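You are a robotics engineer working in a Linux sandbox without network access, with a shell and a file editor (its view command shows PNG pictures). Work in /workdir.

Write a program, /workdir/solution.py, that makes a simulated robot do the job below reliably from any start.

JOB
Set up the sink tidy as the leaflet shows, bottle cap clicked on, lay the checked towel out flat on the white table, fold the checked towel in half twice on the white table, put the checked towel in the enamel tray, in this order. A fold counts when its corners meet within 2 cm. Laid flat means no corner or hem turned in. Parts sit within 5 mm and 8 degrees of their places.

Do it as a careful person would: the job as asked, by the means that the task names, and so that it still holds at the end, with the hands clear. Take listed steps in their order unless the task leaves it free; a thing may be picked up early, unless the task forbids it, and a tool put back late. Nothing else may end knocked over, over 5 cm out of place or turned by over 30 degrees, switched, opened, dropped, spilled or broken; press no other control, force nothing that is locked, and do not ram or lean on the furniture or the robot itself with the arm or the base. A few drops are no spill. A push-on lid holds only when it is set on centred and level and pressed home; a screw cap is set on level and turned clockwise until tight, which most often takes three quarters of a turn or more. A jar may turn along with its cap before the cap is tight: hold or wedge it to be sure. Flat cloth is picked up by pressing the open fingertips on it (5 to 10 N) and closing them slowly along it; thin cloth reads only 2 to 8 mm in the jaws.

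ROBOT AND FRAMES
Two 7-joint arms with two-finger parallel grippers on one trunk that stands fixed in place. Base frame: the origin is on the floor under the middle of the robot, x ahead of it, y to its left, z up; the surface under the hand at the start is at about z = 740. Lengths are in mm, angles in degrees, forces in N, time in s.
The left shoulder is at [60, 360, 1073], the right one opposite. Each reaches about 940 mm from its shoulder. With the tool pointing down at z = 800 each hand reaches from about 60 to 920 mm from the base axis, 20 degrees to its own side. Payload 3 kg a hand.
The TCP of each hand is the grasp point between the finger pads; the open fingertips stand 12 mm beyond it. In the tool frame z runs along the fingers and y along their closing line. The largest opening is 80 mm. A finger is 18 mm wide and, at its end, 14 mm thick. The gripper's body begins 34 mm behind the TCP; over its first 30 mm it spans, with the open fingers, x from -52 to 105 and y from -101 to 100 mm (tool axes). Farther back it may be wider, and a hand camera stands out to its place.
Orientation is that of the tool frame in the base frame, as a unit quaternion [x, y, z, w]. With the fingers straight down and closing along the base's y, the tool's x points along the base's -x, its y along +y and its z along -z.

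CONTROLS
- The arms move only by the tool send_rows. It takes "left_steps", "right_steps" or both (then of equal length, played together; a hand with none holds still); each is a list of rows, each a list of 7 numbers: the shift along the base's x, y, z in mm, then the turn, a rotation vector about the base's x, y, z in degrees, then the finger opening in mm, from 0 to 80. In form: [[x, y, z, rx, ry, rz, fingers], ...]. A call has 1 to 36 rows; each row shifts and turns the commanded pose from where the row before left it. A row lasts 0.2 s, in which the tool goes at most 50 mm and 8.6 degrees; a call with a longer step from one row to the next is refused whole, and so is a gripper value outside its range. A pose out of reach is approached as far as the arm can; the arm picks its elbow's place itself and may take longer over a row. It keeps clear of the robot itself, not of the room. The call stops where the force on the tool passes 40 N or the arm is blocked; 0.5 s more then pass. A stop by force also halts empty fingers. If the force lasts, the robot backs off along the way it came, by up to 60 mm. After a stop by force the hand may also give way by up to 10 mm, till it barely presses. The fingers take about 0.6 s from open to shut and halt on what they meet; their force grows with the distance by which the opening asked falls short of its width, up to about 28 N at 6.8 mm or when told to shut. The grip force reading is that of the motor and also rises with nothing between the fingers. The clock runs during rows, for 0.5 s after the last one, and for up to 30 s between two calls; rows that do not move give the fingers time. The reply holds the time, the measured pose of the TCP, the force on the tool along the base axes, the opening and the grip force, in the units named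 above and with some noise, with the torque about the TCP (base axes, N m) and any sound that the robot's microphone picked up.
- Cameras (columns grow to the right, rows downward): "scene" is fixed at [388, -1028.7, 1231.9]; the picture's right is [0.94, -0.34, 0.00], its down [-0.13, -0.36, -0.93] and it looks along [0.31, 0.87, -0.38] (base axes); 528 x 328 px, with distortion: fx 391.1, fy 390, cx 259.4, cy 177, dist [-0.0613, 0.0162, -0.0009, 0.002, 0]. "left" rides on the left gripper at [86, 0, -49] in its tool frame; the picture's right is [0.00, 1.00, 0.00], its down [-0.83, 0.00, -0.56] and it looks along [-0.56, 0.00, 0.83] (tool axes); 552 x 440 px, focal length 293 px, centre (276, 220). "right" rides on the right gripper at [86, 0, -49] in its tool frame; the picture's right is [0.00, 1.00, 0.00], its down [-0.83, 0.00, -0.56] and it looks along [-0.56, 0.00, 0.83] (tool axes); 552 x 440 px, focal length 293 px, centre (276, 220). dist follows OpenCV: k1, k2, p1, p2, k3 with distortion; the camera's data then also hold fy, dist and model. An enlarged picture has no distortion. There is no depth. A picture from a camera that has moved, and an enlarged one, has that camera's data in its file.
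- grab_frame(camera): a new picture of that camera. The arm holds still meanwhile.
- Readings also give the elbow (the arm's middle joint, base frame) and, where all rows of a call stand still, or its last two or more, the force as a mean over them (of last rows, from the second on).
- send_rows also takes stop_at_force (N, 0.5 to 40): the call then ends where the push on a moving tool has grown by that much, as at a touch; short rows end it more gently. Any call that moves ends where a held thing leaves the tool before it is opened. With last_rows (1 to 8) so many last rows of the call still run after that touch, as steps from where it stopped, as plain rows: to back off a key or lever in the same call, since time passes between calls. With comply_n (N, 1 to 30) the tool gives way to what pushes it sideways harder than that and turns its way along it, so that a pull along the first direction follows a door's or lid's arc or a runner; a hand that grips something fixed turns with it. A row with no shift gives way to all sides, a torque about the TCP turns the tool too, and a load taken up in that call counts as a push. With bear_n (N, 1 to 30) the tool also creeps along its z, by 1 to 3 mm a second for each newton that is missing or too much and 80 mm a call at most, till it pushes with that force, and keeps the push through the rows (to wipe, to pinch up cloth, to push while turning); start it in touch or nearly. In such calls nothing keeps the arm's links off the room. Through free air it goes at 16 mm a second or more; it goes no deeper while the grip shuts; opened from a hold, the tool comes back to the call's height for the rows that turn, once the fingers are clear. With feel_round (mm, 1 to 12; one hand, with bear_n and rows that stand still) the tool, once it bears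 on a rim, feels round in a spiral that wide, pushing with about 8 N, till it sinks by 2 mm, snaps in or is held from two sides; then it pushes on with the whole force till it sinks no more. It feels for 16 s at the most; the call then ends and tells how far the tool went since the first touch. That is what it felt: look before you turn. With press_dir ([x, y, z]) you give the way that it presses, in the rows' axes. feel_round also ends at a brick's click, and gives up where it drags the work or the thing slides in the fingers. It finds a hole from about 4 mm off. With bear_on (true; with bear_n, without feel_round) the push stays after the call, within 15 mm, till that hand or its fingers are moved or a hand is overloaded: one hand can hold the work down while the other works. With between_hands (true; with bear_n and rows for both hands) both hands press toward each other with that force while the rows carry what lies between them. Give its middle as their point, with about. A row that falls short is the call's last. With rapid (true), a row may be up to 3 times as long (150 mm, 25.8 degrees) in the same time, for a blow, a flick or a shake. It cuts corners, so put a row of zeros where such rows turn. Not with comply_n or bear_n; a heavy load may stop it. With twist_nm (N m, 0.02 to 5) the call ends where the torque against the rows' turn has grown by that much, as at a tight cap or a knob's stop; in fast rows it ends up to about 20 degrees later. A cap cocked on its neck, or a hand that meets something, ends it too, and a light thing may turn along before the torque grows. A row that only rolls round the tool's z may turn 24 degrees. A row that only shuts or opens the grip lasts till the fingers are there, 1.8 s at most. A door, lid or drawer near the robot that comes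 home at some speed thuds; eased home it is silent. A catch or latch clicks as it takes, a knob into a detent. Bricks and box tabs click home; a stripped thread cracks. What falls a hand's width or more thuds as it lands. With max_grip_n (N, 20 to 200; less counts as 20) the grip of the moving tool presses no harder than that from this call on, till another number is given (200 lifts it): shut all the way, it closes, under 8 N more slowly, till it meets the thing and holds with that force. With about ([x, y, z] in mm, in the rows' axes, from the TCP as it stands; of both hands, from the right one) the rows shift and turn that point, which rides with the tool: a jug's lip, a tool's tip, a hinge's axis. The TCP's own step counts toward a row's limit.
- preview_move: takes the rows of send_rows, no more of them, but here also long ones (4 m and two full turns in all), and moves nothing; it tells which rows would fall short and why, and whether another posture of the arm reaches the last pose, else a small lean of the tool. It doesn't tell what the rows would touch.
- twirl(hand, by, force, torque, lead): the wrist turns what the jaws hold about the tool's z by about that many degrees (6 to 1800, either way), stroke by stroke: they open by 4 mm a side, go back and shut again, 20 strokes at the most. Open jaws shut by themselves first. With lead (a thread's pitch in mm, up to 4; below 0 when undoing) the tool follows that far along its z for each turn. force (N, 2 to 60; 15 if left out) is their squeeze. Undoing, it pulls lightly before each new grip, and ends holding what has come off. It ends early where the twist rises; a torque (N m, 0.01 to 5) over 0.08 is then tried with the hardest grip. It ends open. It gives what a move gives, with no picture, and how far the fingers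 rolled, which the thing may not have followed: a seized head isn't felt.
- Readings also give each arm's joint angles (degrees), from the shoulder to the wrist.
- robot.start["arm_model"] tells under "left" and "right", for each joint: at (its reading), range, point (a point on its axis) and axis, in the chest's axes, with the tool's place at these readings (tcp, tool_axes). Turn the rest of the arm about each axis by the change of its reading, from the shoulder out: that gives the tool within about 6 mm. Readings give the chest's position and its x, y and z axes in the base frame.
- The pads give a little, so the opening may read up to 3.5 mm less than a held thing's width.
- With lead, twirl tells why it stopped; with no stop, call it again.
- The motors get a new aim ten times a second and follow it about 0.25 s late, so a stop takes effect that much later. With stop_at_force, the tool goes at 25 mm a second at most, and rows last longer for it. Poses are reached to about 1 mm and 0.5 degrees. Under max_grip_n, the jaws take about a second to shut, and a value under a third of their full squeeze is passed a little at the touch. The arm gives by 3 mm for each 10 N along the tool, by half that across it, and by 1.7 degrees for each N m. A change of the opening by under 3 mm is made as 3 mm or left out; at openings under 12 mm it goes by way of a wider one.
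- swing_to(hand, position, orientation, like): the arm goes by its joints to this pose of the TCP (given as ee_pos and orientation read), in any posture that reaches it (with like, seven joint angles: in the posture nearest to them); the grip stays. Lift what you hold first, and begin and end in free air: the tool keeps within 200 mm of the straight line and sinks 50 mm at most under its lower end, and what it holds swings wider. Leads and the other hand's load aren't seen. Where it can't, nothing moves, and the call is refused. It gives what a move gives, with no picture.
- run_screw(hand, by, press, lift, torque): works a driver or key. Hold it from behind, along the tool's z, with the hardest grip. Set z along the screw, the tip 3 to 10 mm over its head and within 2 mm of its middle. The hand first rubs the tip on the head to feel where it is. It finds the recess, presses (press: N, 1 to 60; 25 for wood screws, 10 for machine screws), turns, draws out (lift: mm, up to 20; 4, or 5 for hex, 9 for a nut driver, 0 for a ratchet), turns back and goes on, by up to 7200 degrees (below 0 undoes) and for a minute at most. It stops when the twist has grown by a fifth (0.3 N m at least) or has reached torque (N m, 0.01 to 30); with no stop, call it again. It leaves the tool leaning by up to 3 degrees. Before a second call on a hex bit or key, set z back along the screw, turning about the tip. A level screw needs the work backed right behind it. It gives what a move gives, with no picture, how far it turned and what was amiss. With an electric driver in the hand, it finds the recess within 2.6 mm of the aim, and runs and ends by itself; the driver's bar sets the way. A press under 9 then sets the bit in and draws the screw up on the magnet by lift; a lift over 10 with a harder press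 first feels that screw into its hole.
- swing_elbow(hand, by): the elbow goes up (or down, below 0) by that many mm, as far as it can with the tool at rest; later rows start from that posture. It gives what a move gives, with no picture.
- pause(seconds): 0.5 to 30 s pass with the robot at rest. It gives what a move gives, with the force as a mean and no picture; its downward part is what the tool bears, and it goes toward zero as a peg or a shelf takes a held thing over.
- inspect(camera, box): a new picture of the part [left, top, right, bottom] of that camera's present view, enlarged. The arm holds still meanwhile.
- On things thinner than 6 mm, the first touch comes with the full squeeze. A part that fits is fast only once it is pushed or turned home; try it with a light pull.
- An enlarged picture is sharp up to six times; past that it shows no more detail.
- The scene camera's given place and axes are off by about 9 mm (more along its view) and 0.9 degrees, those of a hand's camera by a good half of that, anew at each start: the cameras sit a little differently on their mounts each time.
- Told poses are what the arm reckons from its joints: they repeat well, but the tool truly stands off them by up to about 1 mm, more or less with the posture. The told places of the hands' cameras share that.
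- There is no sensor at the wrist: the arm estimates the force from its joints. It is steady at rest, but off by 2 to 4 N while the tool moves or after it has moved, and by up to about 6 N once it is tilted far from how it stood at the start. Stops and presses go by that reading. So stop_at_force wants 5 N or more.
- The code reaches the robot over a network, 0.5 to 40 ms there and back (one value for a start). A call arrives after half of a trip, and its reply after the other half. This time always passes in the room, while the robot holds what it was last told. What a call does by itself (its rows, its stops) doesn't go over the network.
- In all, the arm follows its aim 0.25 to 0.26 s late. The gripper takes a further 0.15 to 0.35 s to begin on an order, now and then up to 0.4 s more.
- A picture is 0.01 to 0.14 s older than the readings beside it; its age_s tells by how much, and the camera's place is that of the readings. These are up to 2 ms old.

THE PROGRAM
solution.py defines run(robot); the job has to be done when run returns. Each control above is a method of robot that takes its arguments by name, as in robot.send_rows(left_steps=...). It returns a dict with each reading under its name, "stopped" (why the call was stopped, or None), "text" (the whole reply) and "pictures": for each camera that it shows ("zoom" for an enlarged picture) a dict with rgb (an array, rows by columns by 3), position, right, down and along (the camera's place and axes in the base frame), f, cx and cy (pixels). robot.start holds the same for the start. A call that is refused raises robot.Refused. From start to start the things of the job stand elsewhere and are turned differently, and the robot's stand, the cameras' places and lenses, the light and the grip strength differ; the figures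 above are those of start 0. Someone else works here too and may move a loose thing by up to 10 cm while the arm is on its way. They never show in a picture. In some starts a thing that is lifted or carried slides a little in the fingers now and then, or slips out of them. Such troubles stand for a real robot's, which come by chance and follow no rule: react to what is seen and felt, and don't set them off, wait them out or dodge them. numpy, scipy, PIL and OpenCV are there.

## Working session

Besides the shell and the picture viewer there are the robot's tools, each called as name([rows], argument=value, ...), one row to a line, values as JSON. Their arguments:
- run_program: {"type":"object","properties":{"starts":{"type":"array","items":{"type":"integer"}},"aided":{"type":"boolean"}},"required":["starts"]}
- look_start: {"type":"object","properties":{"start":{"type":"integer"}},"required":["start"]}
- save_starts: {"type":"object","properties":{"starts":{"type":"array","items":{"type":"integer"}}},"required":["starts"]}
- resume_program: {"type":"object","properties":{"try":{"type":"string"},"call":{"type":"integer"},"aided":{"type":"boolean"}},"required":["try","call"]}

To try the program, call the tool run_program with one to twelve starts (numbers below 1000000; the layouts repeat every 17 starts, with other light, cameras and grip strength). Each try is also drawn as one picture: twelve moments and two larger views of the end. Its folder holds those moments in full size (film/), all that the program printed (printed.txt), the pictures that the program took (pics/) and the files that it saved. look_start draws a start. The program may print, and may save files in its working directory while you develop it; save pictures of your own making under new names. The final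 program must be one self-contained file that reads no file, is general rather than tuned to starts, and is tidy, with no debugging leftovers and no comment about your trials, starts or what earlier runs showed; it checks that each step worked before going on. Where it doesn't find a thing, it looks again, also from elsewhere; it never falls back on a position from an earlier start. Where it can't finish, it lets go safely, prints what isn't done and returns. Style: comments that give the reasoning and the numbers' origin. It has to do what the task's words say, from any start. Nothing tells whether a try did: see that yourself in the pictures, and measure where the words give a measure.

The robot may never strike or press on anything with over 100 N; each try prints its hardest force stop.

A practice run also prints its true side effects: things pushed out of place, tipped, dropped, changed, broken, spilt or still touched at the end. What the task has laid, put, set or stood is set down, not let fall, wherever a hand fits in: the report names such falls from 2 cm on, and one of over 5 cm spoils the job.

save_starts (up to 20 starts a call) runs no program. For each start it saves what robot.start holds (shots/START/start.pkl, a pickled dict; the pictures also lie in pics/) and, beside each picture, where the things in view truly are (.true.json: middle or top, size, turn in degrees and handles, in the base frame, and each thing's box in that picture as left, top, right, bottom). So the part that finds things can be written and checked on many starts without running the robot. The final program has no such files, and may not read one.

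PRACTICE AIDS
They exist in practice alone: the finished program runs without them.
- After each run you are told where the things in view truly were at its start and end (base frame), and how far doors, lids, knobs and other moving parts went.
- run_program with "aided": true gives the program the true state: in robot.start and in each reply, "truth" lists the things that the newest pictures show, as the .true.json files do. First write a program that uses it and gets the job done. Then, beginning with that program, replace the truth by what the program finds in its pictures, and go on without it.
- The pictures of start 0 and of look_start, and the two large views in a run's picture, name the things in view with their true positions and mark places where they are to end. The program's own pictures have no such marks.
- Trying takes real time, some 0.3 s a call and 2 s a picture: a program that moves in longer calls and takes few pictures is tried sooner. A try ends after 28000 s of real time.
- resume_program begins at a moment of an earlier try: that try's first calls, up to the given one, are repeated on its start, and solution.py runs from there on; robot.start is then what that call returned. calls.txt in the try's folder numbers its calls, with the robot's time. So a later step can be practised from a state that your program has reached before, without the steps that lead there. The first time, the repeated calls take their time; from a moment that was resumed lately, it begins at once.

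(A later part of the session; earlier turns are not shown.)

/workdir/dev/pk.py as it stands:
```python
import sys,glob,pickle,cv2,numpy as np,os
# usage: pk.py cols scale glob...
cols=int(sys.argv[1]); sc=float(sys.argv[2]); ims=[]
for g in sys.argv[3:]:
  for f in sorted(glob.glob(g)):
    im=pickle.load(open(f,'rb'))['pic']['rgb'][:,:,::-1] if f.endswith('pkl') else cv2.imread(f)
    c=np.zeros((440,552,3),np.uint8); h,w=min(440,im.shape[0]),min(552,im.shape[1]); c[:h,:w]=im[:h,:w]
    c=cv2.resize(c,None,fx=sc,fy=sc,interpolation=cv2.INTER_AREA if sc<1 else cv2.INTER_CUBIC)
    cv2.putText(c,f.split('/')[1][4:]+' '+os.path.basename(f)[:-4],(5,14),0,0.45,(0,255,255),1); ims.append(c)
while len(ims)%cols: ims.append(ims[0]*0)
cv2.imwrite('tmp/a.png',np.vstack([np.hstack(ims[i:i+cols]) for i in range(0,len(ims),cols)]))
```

```bash
cd /workdir; ls runs/034_start12; grep -n "" runs/034_start12/calls.txt | tail -75 | cut -c1-110 | head -50; tail -25 runs/034_start12/log.txt | cut -c1-220; python3 dev/pk.py 3 0.9 'runs/034_start12/*_fold1.pkl' 'runs/034_start12/*_pinch2.pkl' 'runs/034_start12/*_hang2.pkl' 'runs/034_start12/*_fold2.pkl' 'runs/034_start12/*_regrip.pkl' 'runs/034_start12/*_loaded.pkl'
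```

```text
009_pleated.pkl
010_drawn.pkl
011_flat.pkl
012_hang1.pkl
014_fold1.pkl
016_pinch2.pkl
017_hang2.pkl
019_fold2.pkl
021_regrip.pkl
023_carried.pkl
025_loaded.pkl
calls.txt
film
film.png
log.txt
pics
printed.txt
solution.py
69:69 126.5 s send_rows
70:70 127.5 s send_rows
71:71 128.4 s send_rows
72:72 129.3 s send_rows
73:73 130.3 s send_rows
74:74 132.0 s send_rows
75:75 133.9 s send_rows
76:76 138.0 s send_rows
77:77 139.8 s swing_to
78:78 139.8 s grab_frame
79:79 147.8 s send_rows
80:80 149.5 s swing_to
81:81 151.2 s swing_to
82:82 152.9 s send_rows
83:83 154.3 s send_rows
84:84 155.2 s send_rows
85:85 156.1 s send_rows
86:86 157.1 s send_rows
87:87 158.0 s send_rows
88:88 161.7 s send_rows
89:89 162.9 s send_rows
90:90 171.3 s send_rows
91:91 172.9 s swing_to
92:92 172.9 s grab_frame
93:93 173.0 s grab_frame
94:94 180.1 s send_rows
95:95 181.2 s send_rows
96:96 183.8 s send_rows
97:97 185.3 s send_rows
98:98 185.3 s grab_frame
99:99 185.3 s grab_frame
100:100 192.0 s send_rows
101:101 193.7 s send_rows
102:102 195.1 s send_rows
103:103 196.0 s send_rows
104:104 196.9 s send_rows
105:105 197.9 s send_rows
106:106 198.8 s send_rows
107:107 203.8 s send_rows
108:108 205.5 s send_rows
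109:109 205.5 s grab_frame
110:110 209.4 s send_rows
111:111 209.4 s grab_frame
112:112 209.5 s grab_frame
113:113 214.4 s send_rows
114:114 215.6 s send_rows
115:115 218.7 s send_rows
116:116 225.0 s send_rows
117:117 228.2 s swing_to
118:118 228.2 s grab_frame
   stretch 239 [0.0, 0.9, 0.1, 1.6, 3.2]
   STOP stopped in row 4 (right hand): the force on the tool passed its limit at 40 N (the reading [[529.0, 392.0, 757.0, -90.0, 0.0, 0.0], [529.0, 13.0, 754.0, 90.0, 0.0, -0.0]]
   bear 5 [[-1.2, 3.6], [4.9, 3.5]] [751.7, 751.6]
   bear 5 [[3.1, 4.3], [5.6, 4.3]] [750.0, 751.7]
  [140] towel flat [[408, -53, 741], [759, -59, 741], [776, 450, 741], [429, 458, 741]] 749.0 1.0
   cloth 177529 139 False [359. 524.] -3 [[411.0, -53.0], [759.0, -58.0], [772.0, 449.0], [430.0, 454.0]]
   bear 5 [[7.2, 7.1], [7.1, 8.6]] [750.7, 749.0]
   held middle1 [2.4, 2.4]
  [173] towel hang1 [[337, -93, 769], [343, 257, 770], [331, 264, 768], [335, -84, 769]] 1022.0 0.06
  [185] towel fold1 [[419, -94, 741], [415, 258, 741], [416, 263, 742], [415, -84, 742]] 757.0 0.51
   unwind refused left it found no way there; nothing moved
   bear 5 [[10.9, 11.6], [13.1, 13.4]] [754.4, 754.5]
   held middle2 [3.0, 3.9]
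   SHORT [436.0, -133.0, 950.0, -0.0, 0.0, 0.0] ['left hand 17 (row 17: joint 1 at its end (1 is at the shoulder); short by 23.0 mm and 0.0 degrees)']
  [209] towel hang2 [[434, -31, 778], [412, -36, 797], [404, -25, 804], [420, -45, 797]] 970.0 0.08
  [228] towel fold2 [[429, -18, 741], [410, 4, 741], [406, 33, 742], [417, -20, 741]] 773.0 0.26
   cloth 43075 39 True [269. 177.] 1 [[419.0, -19.0], [665.0, -12.0], [647.0, 145.0], [401.0, 143.0]]
   MOVED tray [602. 654. 740. -72.   0.   0.] [528. 308. 740. -88.   0.   0.] 
   tray [528. 308. 740. -88.   0.   0.] [529.15239133 308.24794304 740.         -88.63607025   0.
   0.        ]
   unwind refused left it found no way there; nothing moved
   bear 6 [[6.3, 5.9], [8.5, 8.7]] [749.9, 751.6]
  [262] towel regrip [[431, -23, 741], [411, -3, 741], [406, 32, 742], [424, -25, 742]] 780.0 0.2
  [269] towel carried [[424, 212, 745], [400, 252, 747], [395, 258, 746], [419, 225, 745]] 809.0 0.22
  [279] towel loaded [[425, 212, 745], [401, 251, 747], [396, 257, 746], [420, 225, 745]] 771.0 0.28
```

View /workdir/tmp/a.png

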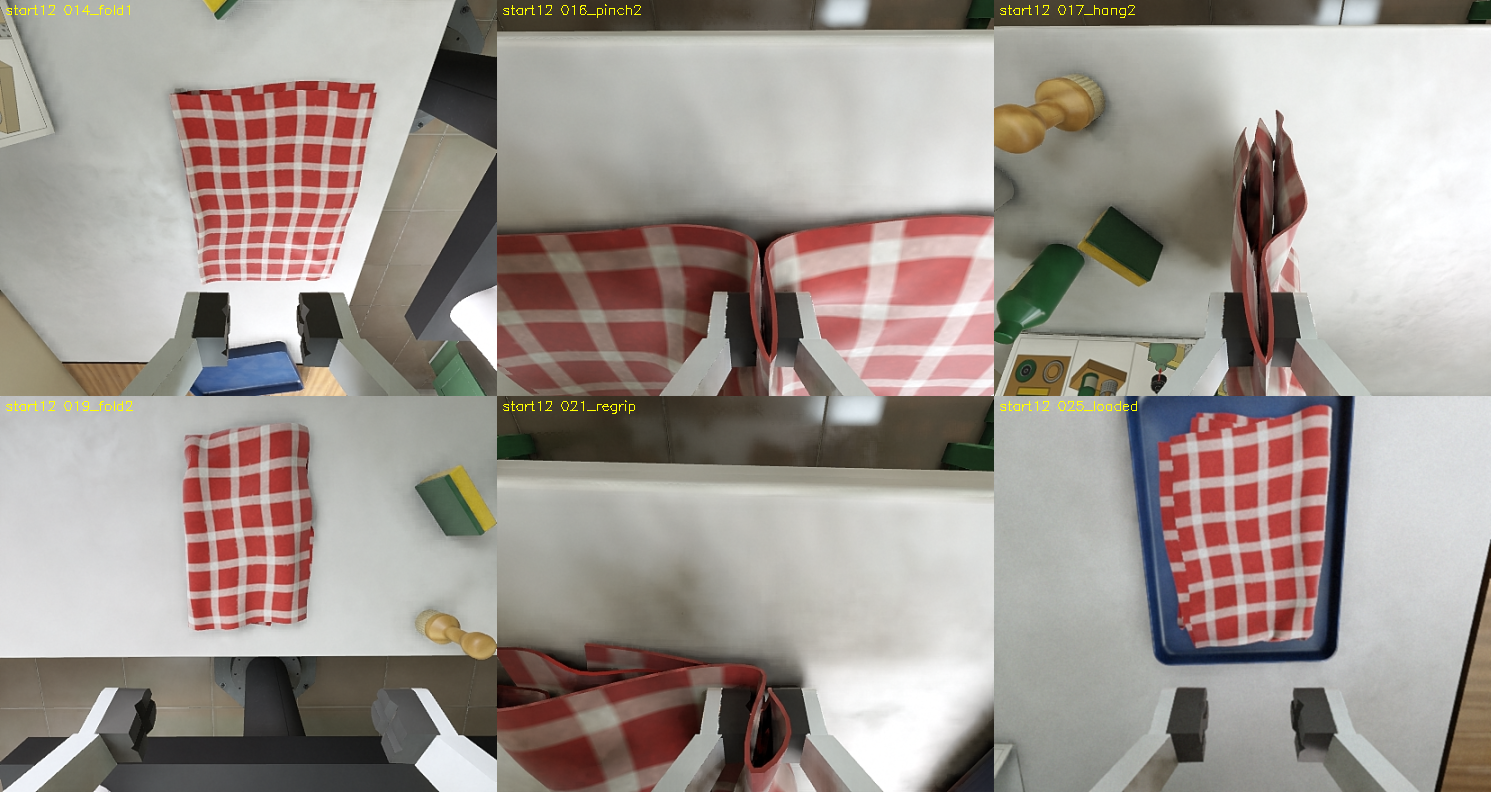

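```bash
cd /workdir; for r in 025 026 030 032; do for f in runs/${r}_start*/log.txt; do echo "$f" | cut -c6-17; grep -E "held middle|towel (fold1|hang2|fold2|hang1)" $f | cut -c1-130; done; done 2>/dev/null | head -130
```

```text
025_start0/l
025_start1/l
025_start12/
025_start13/
025_start15/
025_start4/l
025_start7/l
025_start9/l
026_start0/l
026_start1/l
026_start12/
026_start13/
026_start15/
026_start4/l
026_start7/l
026_start9/l
030_start0/l
   held middle1 [2.7, 2.7]
  [180] towel fold1 [[397, -37, 742], [395, -30, 741], [400, 481, 741], [395, 477, 742]] 755.0 0.51
  [210] towel hang2 [[277, 122, 767], [281, 149, 762], [243, 116, 766], [234, 104, 788]] 1034.0 0.07
  [232] towel fold2 [[360, 142, 741], [359, 182, 741], [346, 114, 741], [369, 88, 741]] 771.0 0.27
030_start1/l
   held middle1 [2.5, 2.3]
  [210] towel fold1 [[473, -14, 749], [473, -15, 741], [458, 498, 743], [489, 501, 743]] 759.0 0.53
  [242] towel hang2 [[410, 129, 773], [367, 159, 742], [361, 132, 771], [357, 141, 782]] 1036.0 0.07
  [265] towel fold2 [[472, 93, 741], [430, 156, 741], [463, 115, 745], [471, 126, 746]] 775.0 0.28
030_start12/
   held middle1 [2.4, 2.3]
  [185] towel fold1 [[425, -90, 741], [423, -82, 741], [422, 434, 741], [419, 427, 742]] 756.0 0.52
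  [218] towel hang2 [[337, 49, 769], [352, 87, 758], [319, 49, 777], [317, 50, 782]] 1036.0 0.06
  [245] towel fold2 [[418, 28, 741], [400, 68, 741], [422, 24, 742], [426, 23, 743]] 776.0 0.27
030_start13/
   held middle1 [4.9, 2.6]
  [186] towel fold1 [[346, 10, 745], [346, 0, 742], [358, 494, 741], [373, 462, 743]] 769.0 0.5
  [219] towel hang2 [[246, 9, 790], [257, 27, 753], [239, 4, 756], [230, 36, 737]] 1024.0 0.08
  [245] towel fold2 [[370, 14, 741], [299, 44, 741], [296, 3, 741], [284, 17, 754]] 777.0 0.29
030_start15/
030_start4/l
   held middle1 [2.4, 2.4]
  [186] towel fold1 [[472, -98, 745], [472, -103, 742], [455, 412, 741], [486, 417, 743]] 758.0 0.53
  [219] towel hang2 [[430, -18, 794], [415, -6, 772], [361, 7, 769], [355, 24, 779]] 1030.0 0.06
  [242] towel fold2 [[497, -46, 741], [466, -30, 741], [452, 6, 741], [462, 19, 744]] 776.0 0.29
030_start7/l
   held middle1 [2.4, 2.4]
  [176] towel fold1 [[424, -98, 745], [422, -89, 741], [418, 427, 742], [415, 418, 742]] 756.0 0.52
  [205] towel hang2 [[357, -10, 778], [349, -16, 777], [331, -34, 776], [333, -33, 787]] 1038.0 0.07
  [228] towel fold2 [[441, -21, 741], [431, -73, 741], [425, -72, 742], [434, -73, 743]] 777.0 0.25
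030_start9/l
   held middle1 [2.5, 2.5]
  [178] towel fold1 [[399, -41, 750], [399, -44, 741], [377, 467, 748], [410, 473, 742]] 759.0 0.54
  [209] towel hang2 [[311, 10, 776], [290, 8, 767], [307, -22, 792], [275, -14, 792]] 1036.0 0.07
  [232] towel fold2 [[376, -17, 741], [363, -10, 744], [399, -75, 749], [382, -40, 741]] 769.0 0.3
032_start0/l
   held middle1 [2.7, 2.7]
  [207] towel fold1 [[398, -38, 742], [396, -31, 741], [397, 485, 744], [392, 478, 743]] 756.0 0.52
   held middle2 [4.2, 2.7]
  [242] towel hang2 [[289, 112, 786], [286, 205, 741], [265, 207, 751], [276, 142, 785]] 1037.0 0.07
  [264] towel fold2 [[372, 111, 741], [329, 212, 742], [339, 210, 747], [367, 140, 741]] 776.0 0.29
032_start1/l
   held middle1 [2.3, 2.3]
  [234] towel fold1 [[473, -19, 742], [471, -14, 741], [472, 504, 741], [469, 497, 743]] 757.0 0.53
   held middle2 [4.8, 3.4]
  [274] towel hang2 [[399, 128, 786], [392, 132, 781], [372, 141, 761], [374, 132, 784]] 1039.0 0.06
  [300] towel fold2 [[481, 121, 741], [473, 129, 741], [454, 131, 741], [469, 124, 745]] 765.0 0.27
032_start12/
   held middle1 [2.4, 2.4]
  [213] towel fold1 [[425, -88, 743], [422, -82, 741], [421, 436, 741], [418, 428, 742]] 756.0 0.52
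   held middle2 [4.0, 9.1]
  [250] towel hang2 [[339, 54, 768], [331, 73, 757], [326, 73, 765], [322, 76, 778]] 1027.0 0.06
  [277] towel fold2 [[414, 50, 741], [401, 70, 741], [407, 69, 744], [418, 66, 745]] 772.0 0.26
032_start13/
032_start15/
   held middle1 [2.4, 2.4]
  [486] towel fold1 [[423, -92, 745], [420, -89, 741], [432, 398, 745], [422, 423, 742]] 757.0 0.52
   held middle2 [3.2, 9.7]
  [522] towel hang2 [[334, 115, 787], [322, 134, 775], [305, 136, 781], [306, 135, 762]] 1025.0 0.06
  [548] towel fold2 [[433, 109, 741], [417, 129, 741], [416, 129, 749], [395, 120, 746]] 772.0 0.27
032_start4/l
   held middle1 [2.4, 2.4]
  [215] towel fold1 [[474, -104, 743], [470, -97, 741], [471, 420, 742], [467, 412, 742]] 757.0 0.53
   held middle2 [3.1, 9.4]
  [251] towel hang2 [[393, -10, 771], [404, 48, 752], [352, 69, 729], [368, -3, 775]] 1027.0 0.08
  [272] towel fold2 [[468, 13, 741], [509, 59, 741], [421, 67, 741], [463, -11, 741]] 778.0 0.28
032_start6/l
032_start7/l
   held middle1 [2.4, 2.4]
  [210] towel fold1 [[424, -95, 743], [422, -90, 741], [418, 428, 741], [415, 422, 742]] 757.0 0.52
   held middle2 [3.2, 3.5]
  [244] towel hang2 [[329, -56, 785], [319, -40, 779], [311, -2, 758], [312, -15, 780]] 1033.0 0.06
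  [269] towel fold2 [[428, -57, 741], [423, -47, 743], [398, -4, 741], [415, -16, 742]] 760.0 0.28
032_start9/l
```

```bash
cd /workdir; grep -n "^def " dev/e[2-9].py dev/f*.py dev/g1.py dev/h[123].py dev/k[12].py | cut -c1-110 | grep -i -E "fold|carry|over|corner|flip" ; sed -n '/^def fold/,/^def [^f]/p' dev/h2.py | cut -c1-220 | head -50
```

```text
dev/g1.py:127:def overview(rig, x, y, name):
dev/h1.py:39:def overview(rig, xy, name, height=2):
dev/h2.py:38:def overview(rig, xy, name, height=2, distance=470):
dev/h2.py:58:def far_spots(c, flap): return {h: pose(c.spot_along(c.corner(1, side) - flap * c.ahead, side * c
dev/h3.py:38:def overview(rig, xy, name, height=2, distance=470):
dev/h3.py:60:def far_spots(c, flap): return {h: pose(c.spot_along(c.corner(1, side) - flap * c.ahead, side * c
dev/h3.py:100:def jog(rig, h, edge, push, way, overlap, force, layers=1):
dev/k1.py:1:def end_spots(c, end, flap): return {h: pose(c.spot_along(c.corner(end, side) - end * flap * c.ahe
dev/k1.py:34:def fold1(rig, c, near, yc, V):
dev/k1.py:43:def fold2(rig, c, t, V):
dev/k2.py:1:def end_spots(c, end, flap): return {h: pose(c.spot_along(c.corner(end, side) - end * flap * c.ahe
dev/k2.py:34:def fold1(rig, c, near, yc, V):
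dev/k2.py:46:def hang_fold(rig, t, way=1, shift=0, yaw=0, across=86, drag=0, start=170, name='fold2', force=17
```

```bash
cd /workdir; sed -n '58,150p' dev/h3.py | cut -c1-260; for r in 022 023 024; do for f in runs/${r}_start*/printed.txt; do echo "$f $(tr '\n' ' ' < $f | cut -c1-330)"; done; done | head -24
```

```text
    return {'left': leaned('left', pose(xy + d, z, turn - 180, pitch, -roll)), 'right': leaned('right', pose(xy - d, z, turn, pitch, roll)), 'step': step}
SIDES = (('left', 1), ('right', -1))
def far_spots(c, flap): return {h: pose(c.spot_along(c.corner(1, side) - flap * c.ahead, side * c.left, 40), 750, c.turn - side * 90) for h, side in SIDES}
def draw_near(rig, c):
    G = far_spots(c, 26)
    need = next(d for d in range(0, 300, 5) if all(in_reach(h, G[h] - [d - 12, 0, 0, 0, 0, 0]) for h in G))
    if need <= 12: return False
    p = (c.corner(-1, 1) + c.corner(-1, -1)) / 2 + 60 * c.ahead; h = 'right'
    approach(rig, {h: pose(p, 760, c.turn)}, 70)
    rig.move({h: pose(p, 810, c.turn)}, {h: pose(p, 760, c.turn), 'step': 15}); rig.jaws([h], [0], max_grip_n=20)
    rig.move({h: pose(p - [need + 5, 0], 766, c.turn), 'step': 15}); print('near', need, rig.width(h), end=' '); rig.jaws([h], [60], max_grip_n=200); up(rig, [h])
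    return True
def spread(rig, c, hem, yc, V, front):
    """the far hem ends at x = hem"""
    flap = V['flap']; G = far_spots(c, flap)
    z = take(rig, G, 40, 7, 'corner', 1, c.middle)
    half = max(170, np.linalg.norm(G['left'][:2] - G['right'][:2]) / 2 - 10)
    two = lambda x, z, step: pair(np.array([x, yc]), z, half, 90, step)
    rig.shift(HANDS, (-20, 0, 50), 20)
    first, stop = front - 15, hem - flap
    rig.move(two(560, 1120, 30)); half = 205; rig.move(two(560, 1120, 12), stop_at_force=10)
    pull = lambda: (rig.force('right')[1] - rig.force('left')[1]) / 2
    hist = []
    for half in range(220, 256, 5):
        rig.move(two(560, 1120, 5)); hist.append(round(float(pull()), 1))
        if hist[-1] - min(hist) > 3: break
    log('   stretch', half, hist); half -= 4; rev = V['rev']
    rig.move(two(first, 1110, 25), two(first, 1030, 20), two(stop - 100, 825, 22), two(stop, 762 + rev, 12), two(stop - rev, 759, 6))
    to_z(rig, z, V['gap']); rig.jaws(HANDS, [44], max_grip_n=20)
    if V['pull']: rig.shift(HANDS, (V['pull'], 0, 0), 8)
    up(rig, HANDS)
def smooth(rig, c, end, way, wide=5, inset=13):
    G = {h: leaned(h, pose(c.corner(end, side) - inset * end * c.ahead - 14 * side * c.left, 750, 0 if end > 0 else -side * 90)) for h, side in SIDES}
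    approach(rig, G, 0); bear(rig, G, 4)
    rig.move({**{h: rig.aim[h] + np.r_[way * end * c.ahead + side * wide * c.left, 0, 0, 0, 0] for h, side in SIDES}, 'step': 8})
    up(rig, HANDS)
def release(rig, z, kind, v):
    if kind == 'push': to_z(rig, z, 12); rig.jaws(HANDS, [24]); rig.shift(HANDS, (*(18 * v), 4), 8)
    if kind == 'wipe': to_z(rig, z, 12); rig.jaws(HANDS, [40]); rig.shift(HANDS, (*(65 * v), 4), 8)
    if kind == 'open': to_z(rig, z, 10); rig.jaws(HANDS, [80])
    up(rig, HANDS)
def rel(t, b): return ((t - t.mean(0))[:, :2] @ np.c_[heading(b), heading(b + 90)]).round().astype(int).tolist()
def jog(rig, h, edge, push, way, overlap, force, layers=1):
    """edge: point on the overhanging edge; push: unit vector inward"""
    yaw = wrap(bearing(push), middle_yaw(h, edge) + (30 if h == 'left' else -30), 180)
    G = {h: pose(edge + (overlap - 9) * push, 752, yaw)}
    if h == 'right': rig.go('left', pose((440, 620), 1020, -45))
    approach(rig, G, 0); bear(rig, G, force, layers); see(rig, h, 'jog')
    rig.shift([h], (*(way * push), 0), 3); see(rig, h, 'jogged'); up(rig, [h])
def offs(t): return (t[3] - t[0])[:2].astype(int).tolist(), (t[2] - t[1])[:2].astype(int).tolist()
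def towel(rig, V):
    front = TRUTH['white table']['top'][0] - 365; near = np.clip(380, front + 35, front + 60)
    left = max([rect(W['tidy'], (156, 110), W['tidy'][3])[:, 1].max()] + [W[k][1] + 30 for k in SEAT])
    yc = max(left + 345, 100)
    home = W['tray'].copy()
    rig.go('left', pose((480, 420), 1080, 0))
    views = orbit(rig, 'right', W['tidy'][:3] + [0, 0, 32], 240, 4, ''); fit('tidy', W['tidy'], views, others('tidy'), (0, 1, 3), (16, 9, 4, 2.5, 2, 2), MOUNT['right'])
    rig.go('right', pose((480, -380), 1060, 45))
    need = yc + 290 - rect(home, (235, 320), home[3])[:, 1].min()
    if need > 0: slide(rig, home[:2] + [0, need])
    c, t = overview(rig, np.array(TRUTH['checked towel']['corners']).mean(0)[:2], 'pleated')
    if draw_near(rig, c): c, t = overview(rig, c.middle - [60, 0], 'pleated')
    mid = np.array([near + 172, yc])
    spread(rig, c, near + 320, yc, V, front)
    c, t = overview(rig, mid, 'pass'); print('pass', state(c), end='; ')
    for end, way in V['drags']:
        smooth(rig, c, end, way, 5, 13)
        c, t = overview(rig, c.middle + [end * way, 0], 'drag'); print('drag', state(c), [round(np.linalg.norm(t[i] - t[i - 1])) for i in range(4)], end='; ')
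    print()
    if c.area < 160000: return
    f, n = (c.corner(1, 1) + c.corner(1, -1)) / 2, (c.corner(-1, 1) + c.corner(-1, -1)) / 2
    u = unit(f - n); a = bearing(u); f, n = c.spot_along(f, u, 50), c.spot_along(n, -u, 50)
    log('   middles', f.round(1), n.round(1), (t[1] + t[2])[:2] / 2, (t[0] + t[3])[:2] / 2)
    half = np.linalg.norm(f - n) / 2; m = (f + n) / 2
    z = take(rig, {'left': pose(f, 870, a - 180), 'right': pose(n, 870, a)}, 50, 9, 'middle1', 1, m)
    x = max(front + 215, 560); y0 = yc - 150; row = lambda y, z, step: pair(np.array([x, y]), z, half, 0, step)
    rig.move(pair(m, 830, half, a, 15), pair(m, 1030, half, a, 20), row(y0 - 25, 1030, 15)); snap(rig, 'scene'); t = tw(rig, 'hang1'); print('hang', t[3] - t[0], t[2] - t[1], end=' ')
    rig.move(row(y0 - 20, 1005, 12), row(y0 + 20, 985, 12), row(y0 + 205, 790, 15), row(y0 + 245, 768, 8))
    release(rig, z, 'push', heading(90))
    look = lambda name: overview(rig, np.array([x, y0 + 128]), name, 3, 450)
    c, t = look('fold1'); print('FOLD1', offs(t), state(c))
    if c.area < 70000: return
    for k in range(2):
        t = t.astype(float); u = unit(t[1, :2] - t[0, :2]); v = np.array([-u[1], u[0]]); skew = (t[3] - t[0] + t[2] - t[1])[:2] @ u / 2
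        if skew > 6:
            p = t[0, :2] + 30 * v; t0 = t
            jog(rig, 'right', p - c.edge(p, -u) * u, u, skew - 2, V['overlap'], V['jf']); c, t = look('jog1'); print('  jog', V['overlap'], V['jf'], offs(t), 'bottom', (t - t0)[2:, :2].ravel().astype(int), end='')
        near_o, far_o = (t[3] - t[0])[:2] @ v, (t[2] - t[1])[:2] @ v
        if max(near_o, far_o) > 9:
            p = t[1, :2] - 35 * u if far_o > near_o else t[0, :2] + 35 * u; t0 = t
            jog(rig, 'right', p - c.edge(p, -v) * v, v, max(near_o, far_o) - 3, V['overlap'], V['jf']); c, t = look('jog2'); print('  hem', offs(t), 'bottom', (t - t0)[2:, :2].ravel().astype(int), end='')
    print()
    l, r = (c.corner(1, 1) + c.corner(-1, 1)) / 2, (t[0] + t[1])[:2] / 2
runs/022_start0/printed.txt pass C 0.88 z763 a155 n134; drag -1 1.0 z756 a179 n139; drag 1 1.0 z748 a178 n139;  hang [-10.  37.  -3.] [-10.  11. -36.] FOLD1 push [-9.  7.] [ -9. -29.] 0.52 z757 a91 n76 hang [14.  0.  8.  8.] laid 42 FOLD2 wipe 43 [[-4, 21], [23, -11], [-7, -5], [-12, -5]] 0.27 z768 a46 n40 regrip 40 3.8 42 LOADED 50 [[-3, 0], [21, 15], [-9
runs/022_start1/printed.txt near 85 3.0 pass A 0.92 z764 a163 n129; drag -1 0.98 z760 a173 n133; drag 1 0.98 z758 a165 n127;  hang [ 7.  2. -4.] [-1.  4. -3.] FOLD1 push [2. 1.] [ 8. 20.] 0.2 z780 a29 n30 hang [ 0. 69. 38. 16.] laid 68 FOLD2 wipe 100 [[-29, -7], [-19, -34], [70, 5], [-22, 36]] 0.15 z806 a23 n25 
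runs/022_start12/printed.txt pass D 0.81 z765 a142 n117; drag 1 0.87 z759 a152 n128;  
runs/022_start13/printed.txt pass A 0.97 z756 a174 n139; drag -1 1.0 z747 a179 n139; drag 1 1.0 z745 a180 n139;  hang [ 22.  27. -25.] [ 13.   3. -31.] FOLD1 push [ 24. -14.] [ 11. -27.] 0.54 z756 a94 n75 hang [ 0. 31. 36. 20.] laid 57 FOLD2 open 61 [[16, 33], [19, -24], [-30, -7], [-5, -2]] 0.26 z784 a45 n32 
runs/022_start15/printed.txt near 55 2.7 pass B 0.96 z761 a171 n138; drag 1 1.0 z753 a176 n139;  hang [ 23.   5. -15.] [ 10.   4. -30.] FOLD1 open [30. 63.] [1. 8.] 0.25 z778 a41 n28 hang [ 0. 30. 31. 36.] laid 63 FOLD2 push 96 [[-15, -28], [-9, -19], [39, -17], [-15, 63]] 0.14 z815 a23 n23 
runs/022_start3/printed.txt near 80 2.3 pass D 0.9 z770 a161 n123; drag 1 0.92 z771 a162 n127;  hang [ 57.  -4. -17.] [-42.   1. -25.] FOLD1 open [54. 34.] [ 2. 34.] 0.25 z788 a38 n34 hang [0. 0. 0. 0.] laid 160 FOLD2 open 195 [[-111, 1], [74, -60], [67, 68], [-29, -9]] 0.19 z790 a30 n32 
runs/022_start4/printed.txt pass B 0.93 z766 a165 n139; drag 1 0.98 z748 a169 n136;  hang [ 31.  23. -28.] [ 21.   1. -27.] FOLD1 open [35. 19.] [19.  7.] 0.22 z775 a33 n32 hang [0. 0. 0. 3.] laid 149 FOLD2 open 201 [[-88, 53], [41, -58], [91, -39], [-45, 43]] 0.17 z794 a26 n25 
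runs/022_start7/printed.txt pass C 0.85 z762 a148 n121; drag -1 0.93 z761 a162 n129; drag 1 0.98 z757 a172 n135;  hang [17. 13. -3.] [-10.  14. -29.] FOLD1 push [-12.  28.] [-16.  33.] 0.21 z774 a33 n28 hang [22. 45. 39.  0.] laid 67 FOLD2 push 94 [[-15, -7], [21, -33], [23, -6], [-29, 46]] 0.12 z806 a17 n19 
runs/023_start1/printed.txt near 80 2.7 miss corner; pass B 0.91 z768 a162 n135; drag 1 1.0 z753 a96 n81;  
runs/023_start12/printed.txt pass B 0.92 z770 a164 n139; drag 1 0.96 z758 a172 n140;  hang [20. -2.  0.] [17. -1. -1.] FOLD1 push [17.  4.] [16. 16.] 0.52 z758 a92 n72   adj 4 [17.  5.] [16. 16.] bottom [16 16 17 -2]  adj 4 [16.  6.] [15. 17.] bottom [16 16 17 -1] hang [17. 17.  0. 34.] laid 45 FOLD2 open 50 [[-10, 18], [0, -9], [15, -25], [-4, 16]] 0.28 z7
runs/023_start13/printed.txt pass B 0.94 z767 a168 n136; drag 1 0.99 z755 a177 n139;  hang [49. 11. 17.] [13.  2.  4.] FOLD1 push [13. 13.] [11. 16.] 0.52 z758 a92 n69   adj 2 [13. 14.] [11. 16.] bottom [11 15 13  1]  adj 2 [12. 14.] [11. 16.] bottom [0 0 0 0] hang [21. 20.  0. 24.] laid 46 FOLD2 push 47 [[-10, 18], [-7, -7], [11, -24], [5, 13]] 0.29 z770 a
runs/023_start15/printed.txt near 55 2.7 pass B 0.88 z766 a160 n135; drag 1 0.98 z748 a175 n140;  hang [17. -7.  0.] [21. 14. -1.] FOLD1 push [18.  1.] [21.  8.] 0.52 z756 a91 n73 w 0.0   adj 0 [16.  3.] [21.  7.] bottom [-4 -3  2 -2]w 0.0   adj 0 [16.  2.] [21.  7.] bottom [ 0 -1  0 -1] hang [17. 19.  0. 31.] laid 49 FOLD2 push 43 [[-9, 13], [0, -5], [16, 
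runs/023_start4/printed.txt pass B 0.94 z760 a168 n140; drag 1 0.99 z747 a176 n140;  hang [20. -1. -2.] [18.  7.  7.] FOLD1 push [19.  1.] [18. 14.] 0.53 z757 a92 n74   adj 2 [18.  1.] [17. 13.] bottom [1 1 2 0]  adj 2 [18.  2.] [17. 14.] bottom [16 14 15 -5] hang [35. 36.  0. 30.] laid 63 FOLD2 wipe 62 [[-21, 15], [0, 3], [27, -26], [-6, 7]] 0.29 z766 a48
runs/023_start7/printed.txt pass B 0.92 z768 a165 n135; drag 1 1.0 z749 a177 n140;  hang [ 31.  -8. -20.] [28. 14.  2.] FOLD1 push [ 29. -17.] [28.  9.] 0.53 z758 a93 n81 w 2.4   adj 0 [-14.  19.] [41. 14.] bottom [-1  0  2 -1]w 1.9   adj 0 [-34.  26.] [40. 15.] bottom [-1  0  1 -1] hang [45.  3. 11.  0.] laid 83 FOLD2 open 82 [[-27, 37], [20, -31], [-1, -
runs/024_start0/printed.txt pass 0.92 z766 a163 n136; drag 0.96 z758 a172 n138 [512, 345, 485, 316];  hang [19.  2.  2.] [12.  2. -9.] FOLD1 ([17, 6], [17, 6]) 0.52 z757 a91 n72   jog 5 3 ([17, 6], [17, 6]) bottom [0 0 1 0]  jog 5 3 ([18, 6], [17, 6]) bottom [0 0 1 0] hang [[-12, 21], [1, -20], [12, -9], [-1, 9]] [19. 17.  0. 15.] laid [[-21, 18], [11, -13
runs/024_start12/printed.txt pass 0.93 z767 a167 n139; drag 0.96 z757 a172 n140 [516, 354, 510, 314];  hang [17. -8.  0.] [15. -2.  0.] FOLD1 ([19, 5], [18, 10]) 0.53 z759 a91 n74   jog 8 3 ([21, 5], [19, 11]) bottom [0 0 2 0]  hem ([20, 6], [18, 10]) bottom [0 1 0 0]  jog 8 3 ([19, 6], [18, 10]) bottom [0 0 0 0]  hem ([19, 6], [18, 9]) bottom [0 0 0 0] han
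runs/024_start13/printed.txt pass 0.94 z758 a168 n139; drag 1.0 z746 a179 n140 [511, 353, 509, 347];  hang [17.  2. -2.] [12. -3.  3.] FOLD1 ([16, 3], [13, 11]) 0.52 z756 a92 n73   jog 5 3 ([17, 2], [13, 11]) bottom [0 0 2 0]  hem ([17, 2], [13, 11]) bottom [0 2 0 0]  jog 5 3 ([17, 2], [13, 11]) bottom [0 0 0 0]  hem ([17, 2], [13, 10]) bottom [0 0 0 0] han
runs/024_start15/printed.txt near 55 3.0 pass 0.84 z768 a147 n123; drag 0.8 z761 a143 n116 [515, 295, 464, 285];  
runs/024_start4/printed.txt pass 0.93 z765 a166 n140; drag 1.0 z745 a179 n140 [515, 354, 513, 350];  hang [21.  6. -3.] [15.  5.  7.] FOLD1 ([18, 1], [16, 13]) 0.53 z757 a92 n73   jog 8 3 ([19, 2], [16, 13]) bottom [0 0 1 1]  hem ([18, 4], [17, 13]) bottom [1 3 0 0]  jog 8 3 ([20, 3], [16, 13]) bottom [-1 -1  1  0]  hem ([20, 3], [17, 13]) bottom [0 0 0 0]
runs/024_start6/printed.txt pass 0.92 z767 a164 n136; drag 0.97 z766 a172 n135 [516, 353, 462, 345];  hang [-30.   8.   2.] [-34.   7. -63.] FOLD1 ([-34, 6], [-35, -58]) 0.54 z759 a94 n76   hem ([-34, 5], [-35, -58]) bottom [0 0 0 0] hang [[9, 20], [20, -15], [-36, -21], [8, 15]] [28. 22. 69.  0.] laid [[8, -1], [21, -24], [-36, 37], [7, -13]] FOLD2 45 (0,
runs/024_start7/printed.txt pass 0.93 z762 a167 n139; drag 0.96 z758 a171 n139 [513, 352, 504, 316];  hang [22.  1. -1.] [21.  1. -2.] FOLD1 ([19, 5], [22, 12]) 0.53 z759 a92 n74   jog 5 3 ([20, 6], [22, 12]) bottom [0 0 1 1]  hem ([20, 6], [21, 9]) bottom [0 1 0 0]  jog 5 3 ([20, 6], [21, 9]) bottom [0 0 1 0] hang [[-20, 14], [4, -11], [28, -11], [-12, 7]
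runs/024_start9/printed.txt pass 0.92 z770 a164 n139; drag 0.99 z746 a177 n140 [508, 355, 511, 352];  hang [18.  3.  0.] [13.  2. -1.] FOLD1 ([16, 6], [14, 9]) 0.52 z755 a91 n74   jog 5 3 ([17, 6], [14, 9]) bottom [0 0 1 1]  hem ([17, 6], [13, 7]) bottom [0 1 0 0]  jog 5 3 ([17, 6], [13, 8]) bottom [0 0 0 0] hang [[-9, 30], [-3, -16], [12, -15], [1, 2]] [ 
```

```bash
cd /workdir; tail -22 dev/e8.py | cut -c1-200; echo ======; tail -16 dev/e9.py | cut -c1-200; echo =====; grep -n -i -E "fold" dev/f[1-4].py dev/g1.py dev/h1.py dev/e[67].py | cut -c1-170 | head -20
```

```text
    two(-115, 995, 15)
    two(110, 775, 15)
    two(135, 758, 10); b.snap('left')
    b.open2(36); b.towel()
    two(135, 900, 20)
    c = b.top(430, yc); print('FOLDED')
    # second fold, far end onto the near end
    far = (c[1] + c[2])[:2] / 2; near = (c[0] + c[3])[:2] / 2
    u, v, a = frame(near, far)
    pr = far - 28 * u + 18 * v; pl = far - 28 * u + 225 * v
    b.both(([*pl, 900], a - 90, 0), ([*pr, 900], a + 90, 0))
    b.pinch2('left', pl, a - 90); b.pinch2('right', pr, a + 90); b.towel()
    D = np.linalg.norm(far - near) - 56
    def two(s, z, step):
        b.both(([*pl - s * u, z], a - 90, 0), ([*pr - s * u, z], a + 90, 0), step=step); b.towel()
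    two(40, 840, 15); b.snap('scene'); b.snap('right')
    two(D / 2, 890, 15); b.snap('scene')
    two(D - 50, 830, 15); b.snap('right')
    two(D, 768, 10); b.snap('right'); b.snap('left')
    b.open2(36); b.towel()
    two(D, 900, 20)
    c = b.top(400, yc); print('FOLDED 2')
======
        b.send({h: [[0, 0, dz / n, 0, 0, 0, float(g)]] * n}, **kw)
        return f"z={b.pos(h)[2]} F={b.force(h).tolist()} T={b.st[h+'_torque']} w={b.st[h+'_grip_width']} t={b.st['time_s']} {(b.st['stopped'] or '')[:50]}"
    for x, y, w, depth, n in ((340, -58, 36, 1.5, 10), (440, -52, 36, 3, 10), (540, -52, 36, 3, 3), (630, -58, 36, 1.5, 10), (340, 60, 50, 3, 10), (630, 60, 26, 3, 8)):
        print('---', x, y, w, depth, n)
        b.go(h, [x, y, 800], 90, 0, g=w); b.go(h, [x, y, 760], 90, 0)
        print('tilt', Rot.from_matrix(b.rot(h) @ down(90).T).as_rotvec(degrees=True).round(2))
        print(step(-2, w)); f0 = b.force(h)[2]; cz = b.pos(h)[2]
        while cz > 754 - depth + .5:
            d = min(1.5, cz - (754 - depth)); cz -= d
            print(step(-d, w))
        gs = np.linspace(w, 0, n + 1)[1:]
        for part in (gs[:n // 2], gs[n // 2:]):
            b.send({h: [[0] * 6 + [float(g)] for g in part]}); b.grip[h] = part[-1]; b.say('closing', h)
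        print('up', step(15, 0)); b.snap(h)
        step(-12, 0); step(0, w); step(40, w)
    b.top(470, 170)
=====
dev/f2.py:71:        rig.move(mix(0.25, 850, 10, 20), mix(0.5, 885, 25, 20), mix(0.8, 830, 40, 20), mix(1, 775, 45, 12)); snap(rig, 'left', 'fold')
dev/f2.py:73:    c = overview(rig, front + 185, yc, 'fold1'); print('FOLD1', gap(c))
dev/f2.py:88:        rig.move(at(0.25, 880, 10, 20), at(0.5, 950, 25, 20), at(0.8, 860, 40, 20), at(1, 778, 45, 12)); snap(rig, 'left', 'fold')
dev/f2.py:90:    c = overview(rig, front + 185, yc, 'fold2'); print('FOLD2', gap(c))
dev/g1.py:182:    c = overview(rig, x, y0 + 128, 'fold1'); print('\nFOLD1', gaps(c))
dev/g1.py:191:    c = overview(rig, x, y0 + 86, 'fold2'); print('FOLD2', gaps(c))
dev/h1.py:103:    c, t = overview(rig, np.array([x, y0 + 128]), 'fold1', 4); print('\nFOLD1', gaps(t)[2:4])
dev/h1.py:114:    c, t = overview(rig, np.array([x, y0 + 86]), 'fold2', 8); print('FOLD2', V['hem'], V['roll'], gaps(t))
dev/e7.py:49:    c = b.top(470, yc); print('FOLDED')
```

```bash
cd /workdir; sed -n '1,92p' dev/f2.py | cut -c1-210 | sed -n '18,92p'; for f in runs/01[345]_start*/printed.txt; do echo "$f $(grep -E 'FOLD' $f | tr '\n' ' ' | cut -c1-200)"; done
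```

```text
    if need > 0:
        p = c + 116 * heading(a); rig.grip['left'] = 30
        rig.move({'left': pose(p, 860, a + 90)}, {'left': pose(p, 763, a + 90), 'step': 25})
        rig.jaws(['left'], [0]); rig.shift(['left'], (0, need, 0), 25)
        rig.jaws(['left'], [30]); rig.shift(['left'], (0, 0, 150))
    c = np.array(T['checked towel']['corners']).mean(0)
    c = overview(rig, c[0], c[1], 'pleated')
    nr, fr, fl, nl, u, v, a = frame(c)
    over = max(np.linalg.norm(fr - 27 * u - SHOULDER['right']), np.linalg.norm(fl - 27 * u - SHOULDER['left'])) - 780
    if over > 0:
        print('drag', over)
        G = {'left': pose((nr + nl) / 2 + 60 * u, 880, a - 90)}
        rig.move(G); pinch(rig, G); rig.shift(['left'], (0, 0, 15)); rig.shift(['left'], (-over * 1.2 - 15, 0, 0), 15); rig.jaws(['left'], [40]); rig.shift(['left'], (0, 0, 150))
        c = overview(rig, c.mean(0)[0] - over, c.mean(0)[1], 'pleated')
    def two(x, z, half, step, lean=0):
        return {'left': pose((x, yc + half), z, -90, 0, lean), 'right': pose((x, yc - half), z, 90, 0, -lean), 'step': step}
    def stretch(x, z, lean=0):
        st = rig.move(two(x, z, 244, 5, lean), stop_at_force=8); say(rig, 'stretched')
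        return (rig.measured('left')[1] - rig.measured('right')[1]) / 2 - (8 if st else 3)
    for k in range(3):
        nr, fr, fl, nl, u, v, a = frame(c)
        if k % 2 == 0: G = {'left': pose(fl - 27 * u - 9 * v, 880, a - 90), 'right': pose(fr - 27 * u + 9 * v, 880, a + 90)}
        else: G = {'left': pose(nl + 27 * u - 9 * v, 880, a - 90), 'right': pose(nr + 27 * u + 9 * v, 880, a + 90)}
        half = max(170, np.linalg.norm(G['left'][:2] - G['right'][:2]) / 2 - 10)
        rig.move(G); snap(rig, 'left', 'corner'); snap(rig, 'right', 'corner')
        pinch(rig, G)
        if k % 2 == 0:
            rig.shift(HANDS, (-20, 0, 60), 20); held(rig, HANDS)
            rig.move(two(front + 120, 1080, half, 30), two(front - 15, 1120, half, 25))
            half = stretch(front - 15, 1120)
            rig.move(two(front - 15, 1020, half, 25), two(front + 200, 790, half, 25), two(front + 325, 770, half, 20), two(front + 333, 757, half, 8))
        else:
            rig.shift(HANDS, (20, 0, 60), 20); held(rig, HANDS)
            rig.move(two(front + 200, 1130, half, 30, 20), two(front + 380, 1130, half, 30, 35))
            half = stretch(front + 380, 1130, 35)
            rig.move(two(front + 330, 1080, half, 25, 30), two(front + 80, 800, half, 25), two(front + 40, 770, half, 15), two(front + 35, 757, half, 8))
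        rig.jaws(HANDS, [20, 40]); rig.shift(HANDS, (0, 0, 120))
        c = overview(rig, front + 185, yc, 'pass')
        if T['checked towel']['lies_open'] > 0.96 and c[:, 2].max() < 747: break
    nr, fr, fl, nl, u, v, a = frame(c)
    def gap(c): return [round(float(np.linalg.norm(c[i] - c[j]))) for i, j in ((0, 1), (3, 2), (0, 3), (1, 2))]
    if V % 2 == 0:
        G = {'left': pose((nl + fl) / 2 - 12 * v, 880, a - 90), 'right': pose((nr + fr) / 2 + 12 * v, 880, a + 90)}
        half = np.linalg.norm(G['left'][:2] - G['right'][:2]) / 2 + 2
        rig.move(G); pinch(rig, G); rig.shift(HANDS, (0, 0, 40), 20); held(rig, HANDS)
        x = G['left'][0]
        rig.move(two(x, 960, half, 20), two(front + 30, 960, half, 20)); print('   hang', gap(tw(rig)))
        rig.move(two(front + 50, 920, half, 15), two(front + 190, 785, half, 15), two(front + 225, 759, half, 10))
    else:
        G = {'left': pose(fl - 25 * u - 12 * v, 880, a - 90), 'right': pose(fr - 25 * u + 12 * v, 880, a + 90)}
        E = {'left': pose(nl + 12 * u - 12 * v, 880, a - 90), 'right': pose(nr + 12 * u + 12 * v, 880, a + 90)}
        rig.move(G); pinch(rig, G); rig.shift(HANDS, (-10, 0, 30), 15); held(rig, HANDS)
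        def mix(s, z, lean, step): return {**{h: np.r_[(G[h] + s * (E[h] - G[h]))[:2], z, G[h][3], 0, lean * (1 if h == 'left' else -1)] for h in HANDS}, 'step': step}
        rig.move(mix(0.25, 850, 10, 20), mix(0.5, 885, 25, 20), mix(0.8, 830, 40, 20), mix(1, 775, 45, 12)); snap(rig, 'left', 'fold')
    rig.jaws(HANDS, [15, 36]); rig.shift(HANDS, (0, 0, 120))
    c = overview(rig, front + 185, yc, 'fold1'); print('FOLD1', gap(c))
    ends = near_far(c); o = np.argsort(c[:, 1]); r, l = c[o[:2], :2].mean(0), c[o[2:], :2].mean(0)
    v = unit(l - r); u = np.array([v[1], -v[0]]); a = bearing(u)
    r, l = r + 86 * u, l + 86 * u
    H = ['left']
    if V // 2 == 0:
        p = (r + l) / 2; G = {'left': pose(p, 880, a - 180)}
        rig.move(G); pinch(rig, G); rig.shift(H, (0, 0, 40), 20); held(rig, H)
        at = lambda s, z, step: {'left': pose(p + s * v, z, a - 180), 'step': step}
        rig.move(at(0, 1040, 20), at(-130, 1040, 20)); print('   hang', gap(tw(rig))); snap(rig, 'scene')
        rig.move(at(-110, 1000, 15), at(110, 790, 15), at(150, 763, 10))
    else:
        p = r + 25 * v; q = l - 12 * v; G = {'left': pose(p, 880, a - 180)}
        rig.move(G); pinch(rig, G); rig.shift(H, (0, 10, 30), 15); held(rig, H)
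        at = lambda s, z, lean, step: {'left': pose(p + s * (q - p), z, a - 180, 0, lean), 'step': step}
        rig.move(at(0.25, 880, 10, 20), at(0.5, 950, 25, 20), at(0.8, 860, 40, 20), at(1, 778, 45, 12)); snap(rig, 'left', 'fold')
    rig.jaws(H, [15, 36]); rig.shift(H, (0, 0, 120))
    c = overview(rig, front + 185, yc, 'fold2'); print('FOLD2', gap(c))
VARIANT = {580: 0, 650: 1, 685: 3, 478: 3, 630: 0, 690: 1, 564: 2}
runs/013_start10/printed.txt 
runs/013_start13/printed.txt 
runs/013_start9/printed.txt 
runs/014_start0/printed.txt 
runs/014_start1/printed.txt 
runs/014_start10/printed.txt 
runs/014_start13/printed.txt FOLD1 [7, 4, 515, 512] FOLD2 [204, 6, 45, 251] 
runs/014_start3/printed.txt 
runs/014_start6/printed.txt 
runs/014_start9/printed.txt FOLD1 [7, 4, 515, 514] FOLD2 [116, 42, 92, 109] 
runs/015_start0/printed.txt 
runs/015_start12/printed.txt 
runs/015_start13/printed.txt 
runs/015_start16/printed.txt 
runs/015_start5/printed.txt 
runs/015_start6/printed.txt 
runs/015_start7/printed.txt 
runs/015_start9/printed.txt 
```

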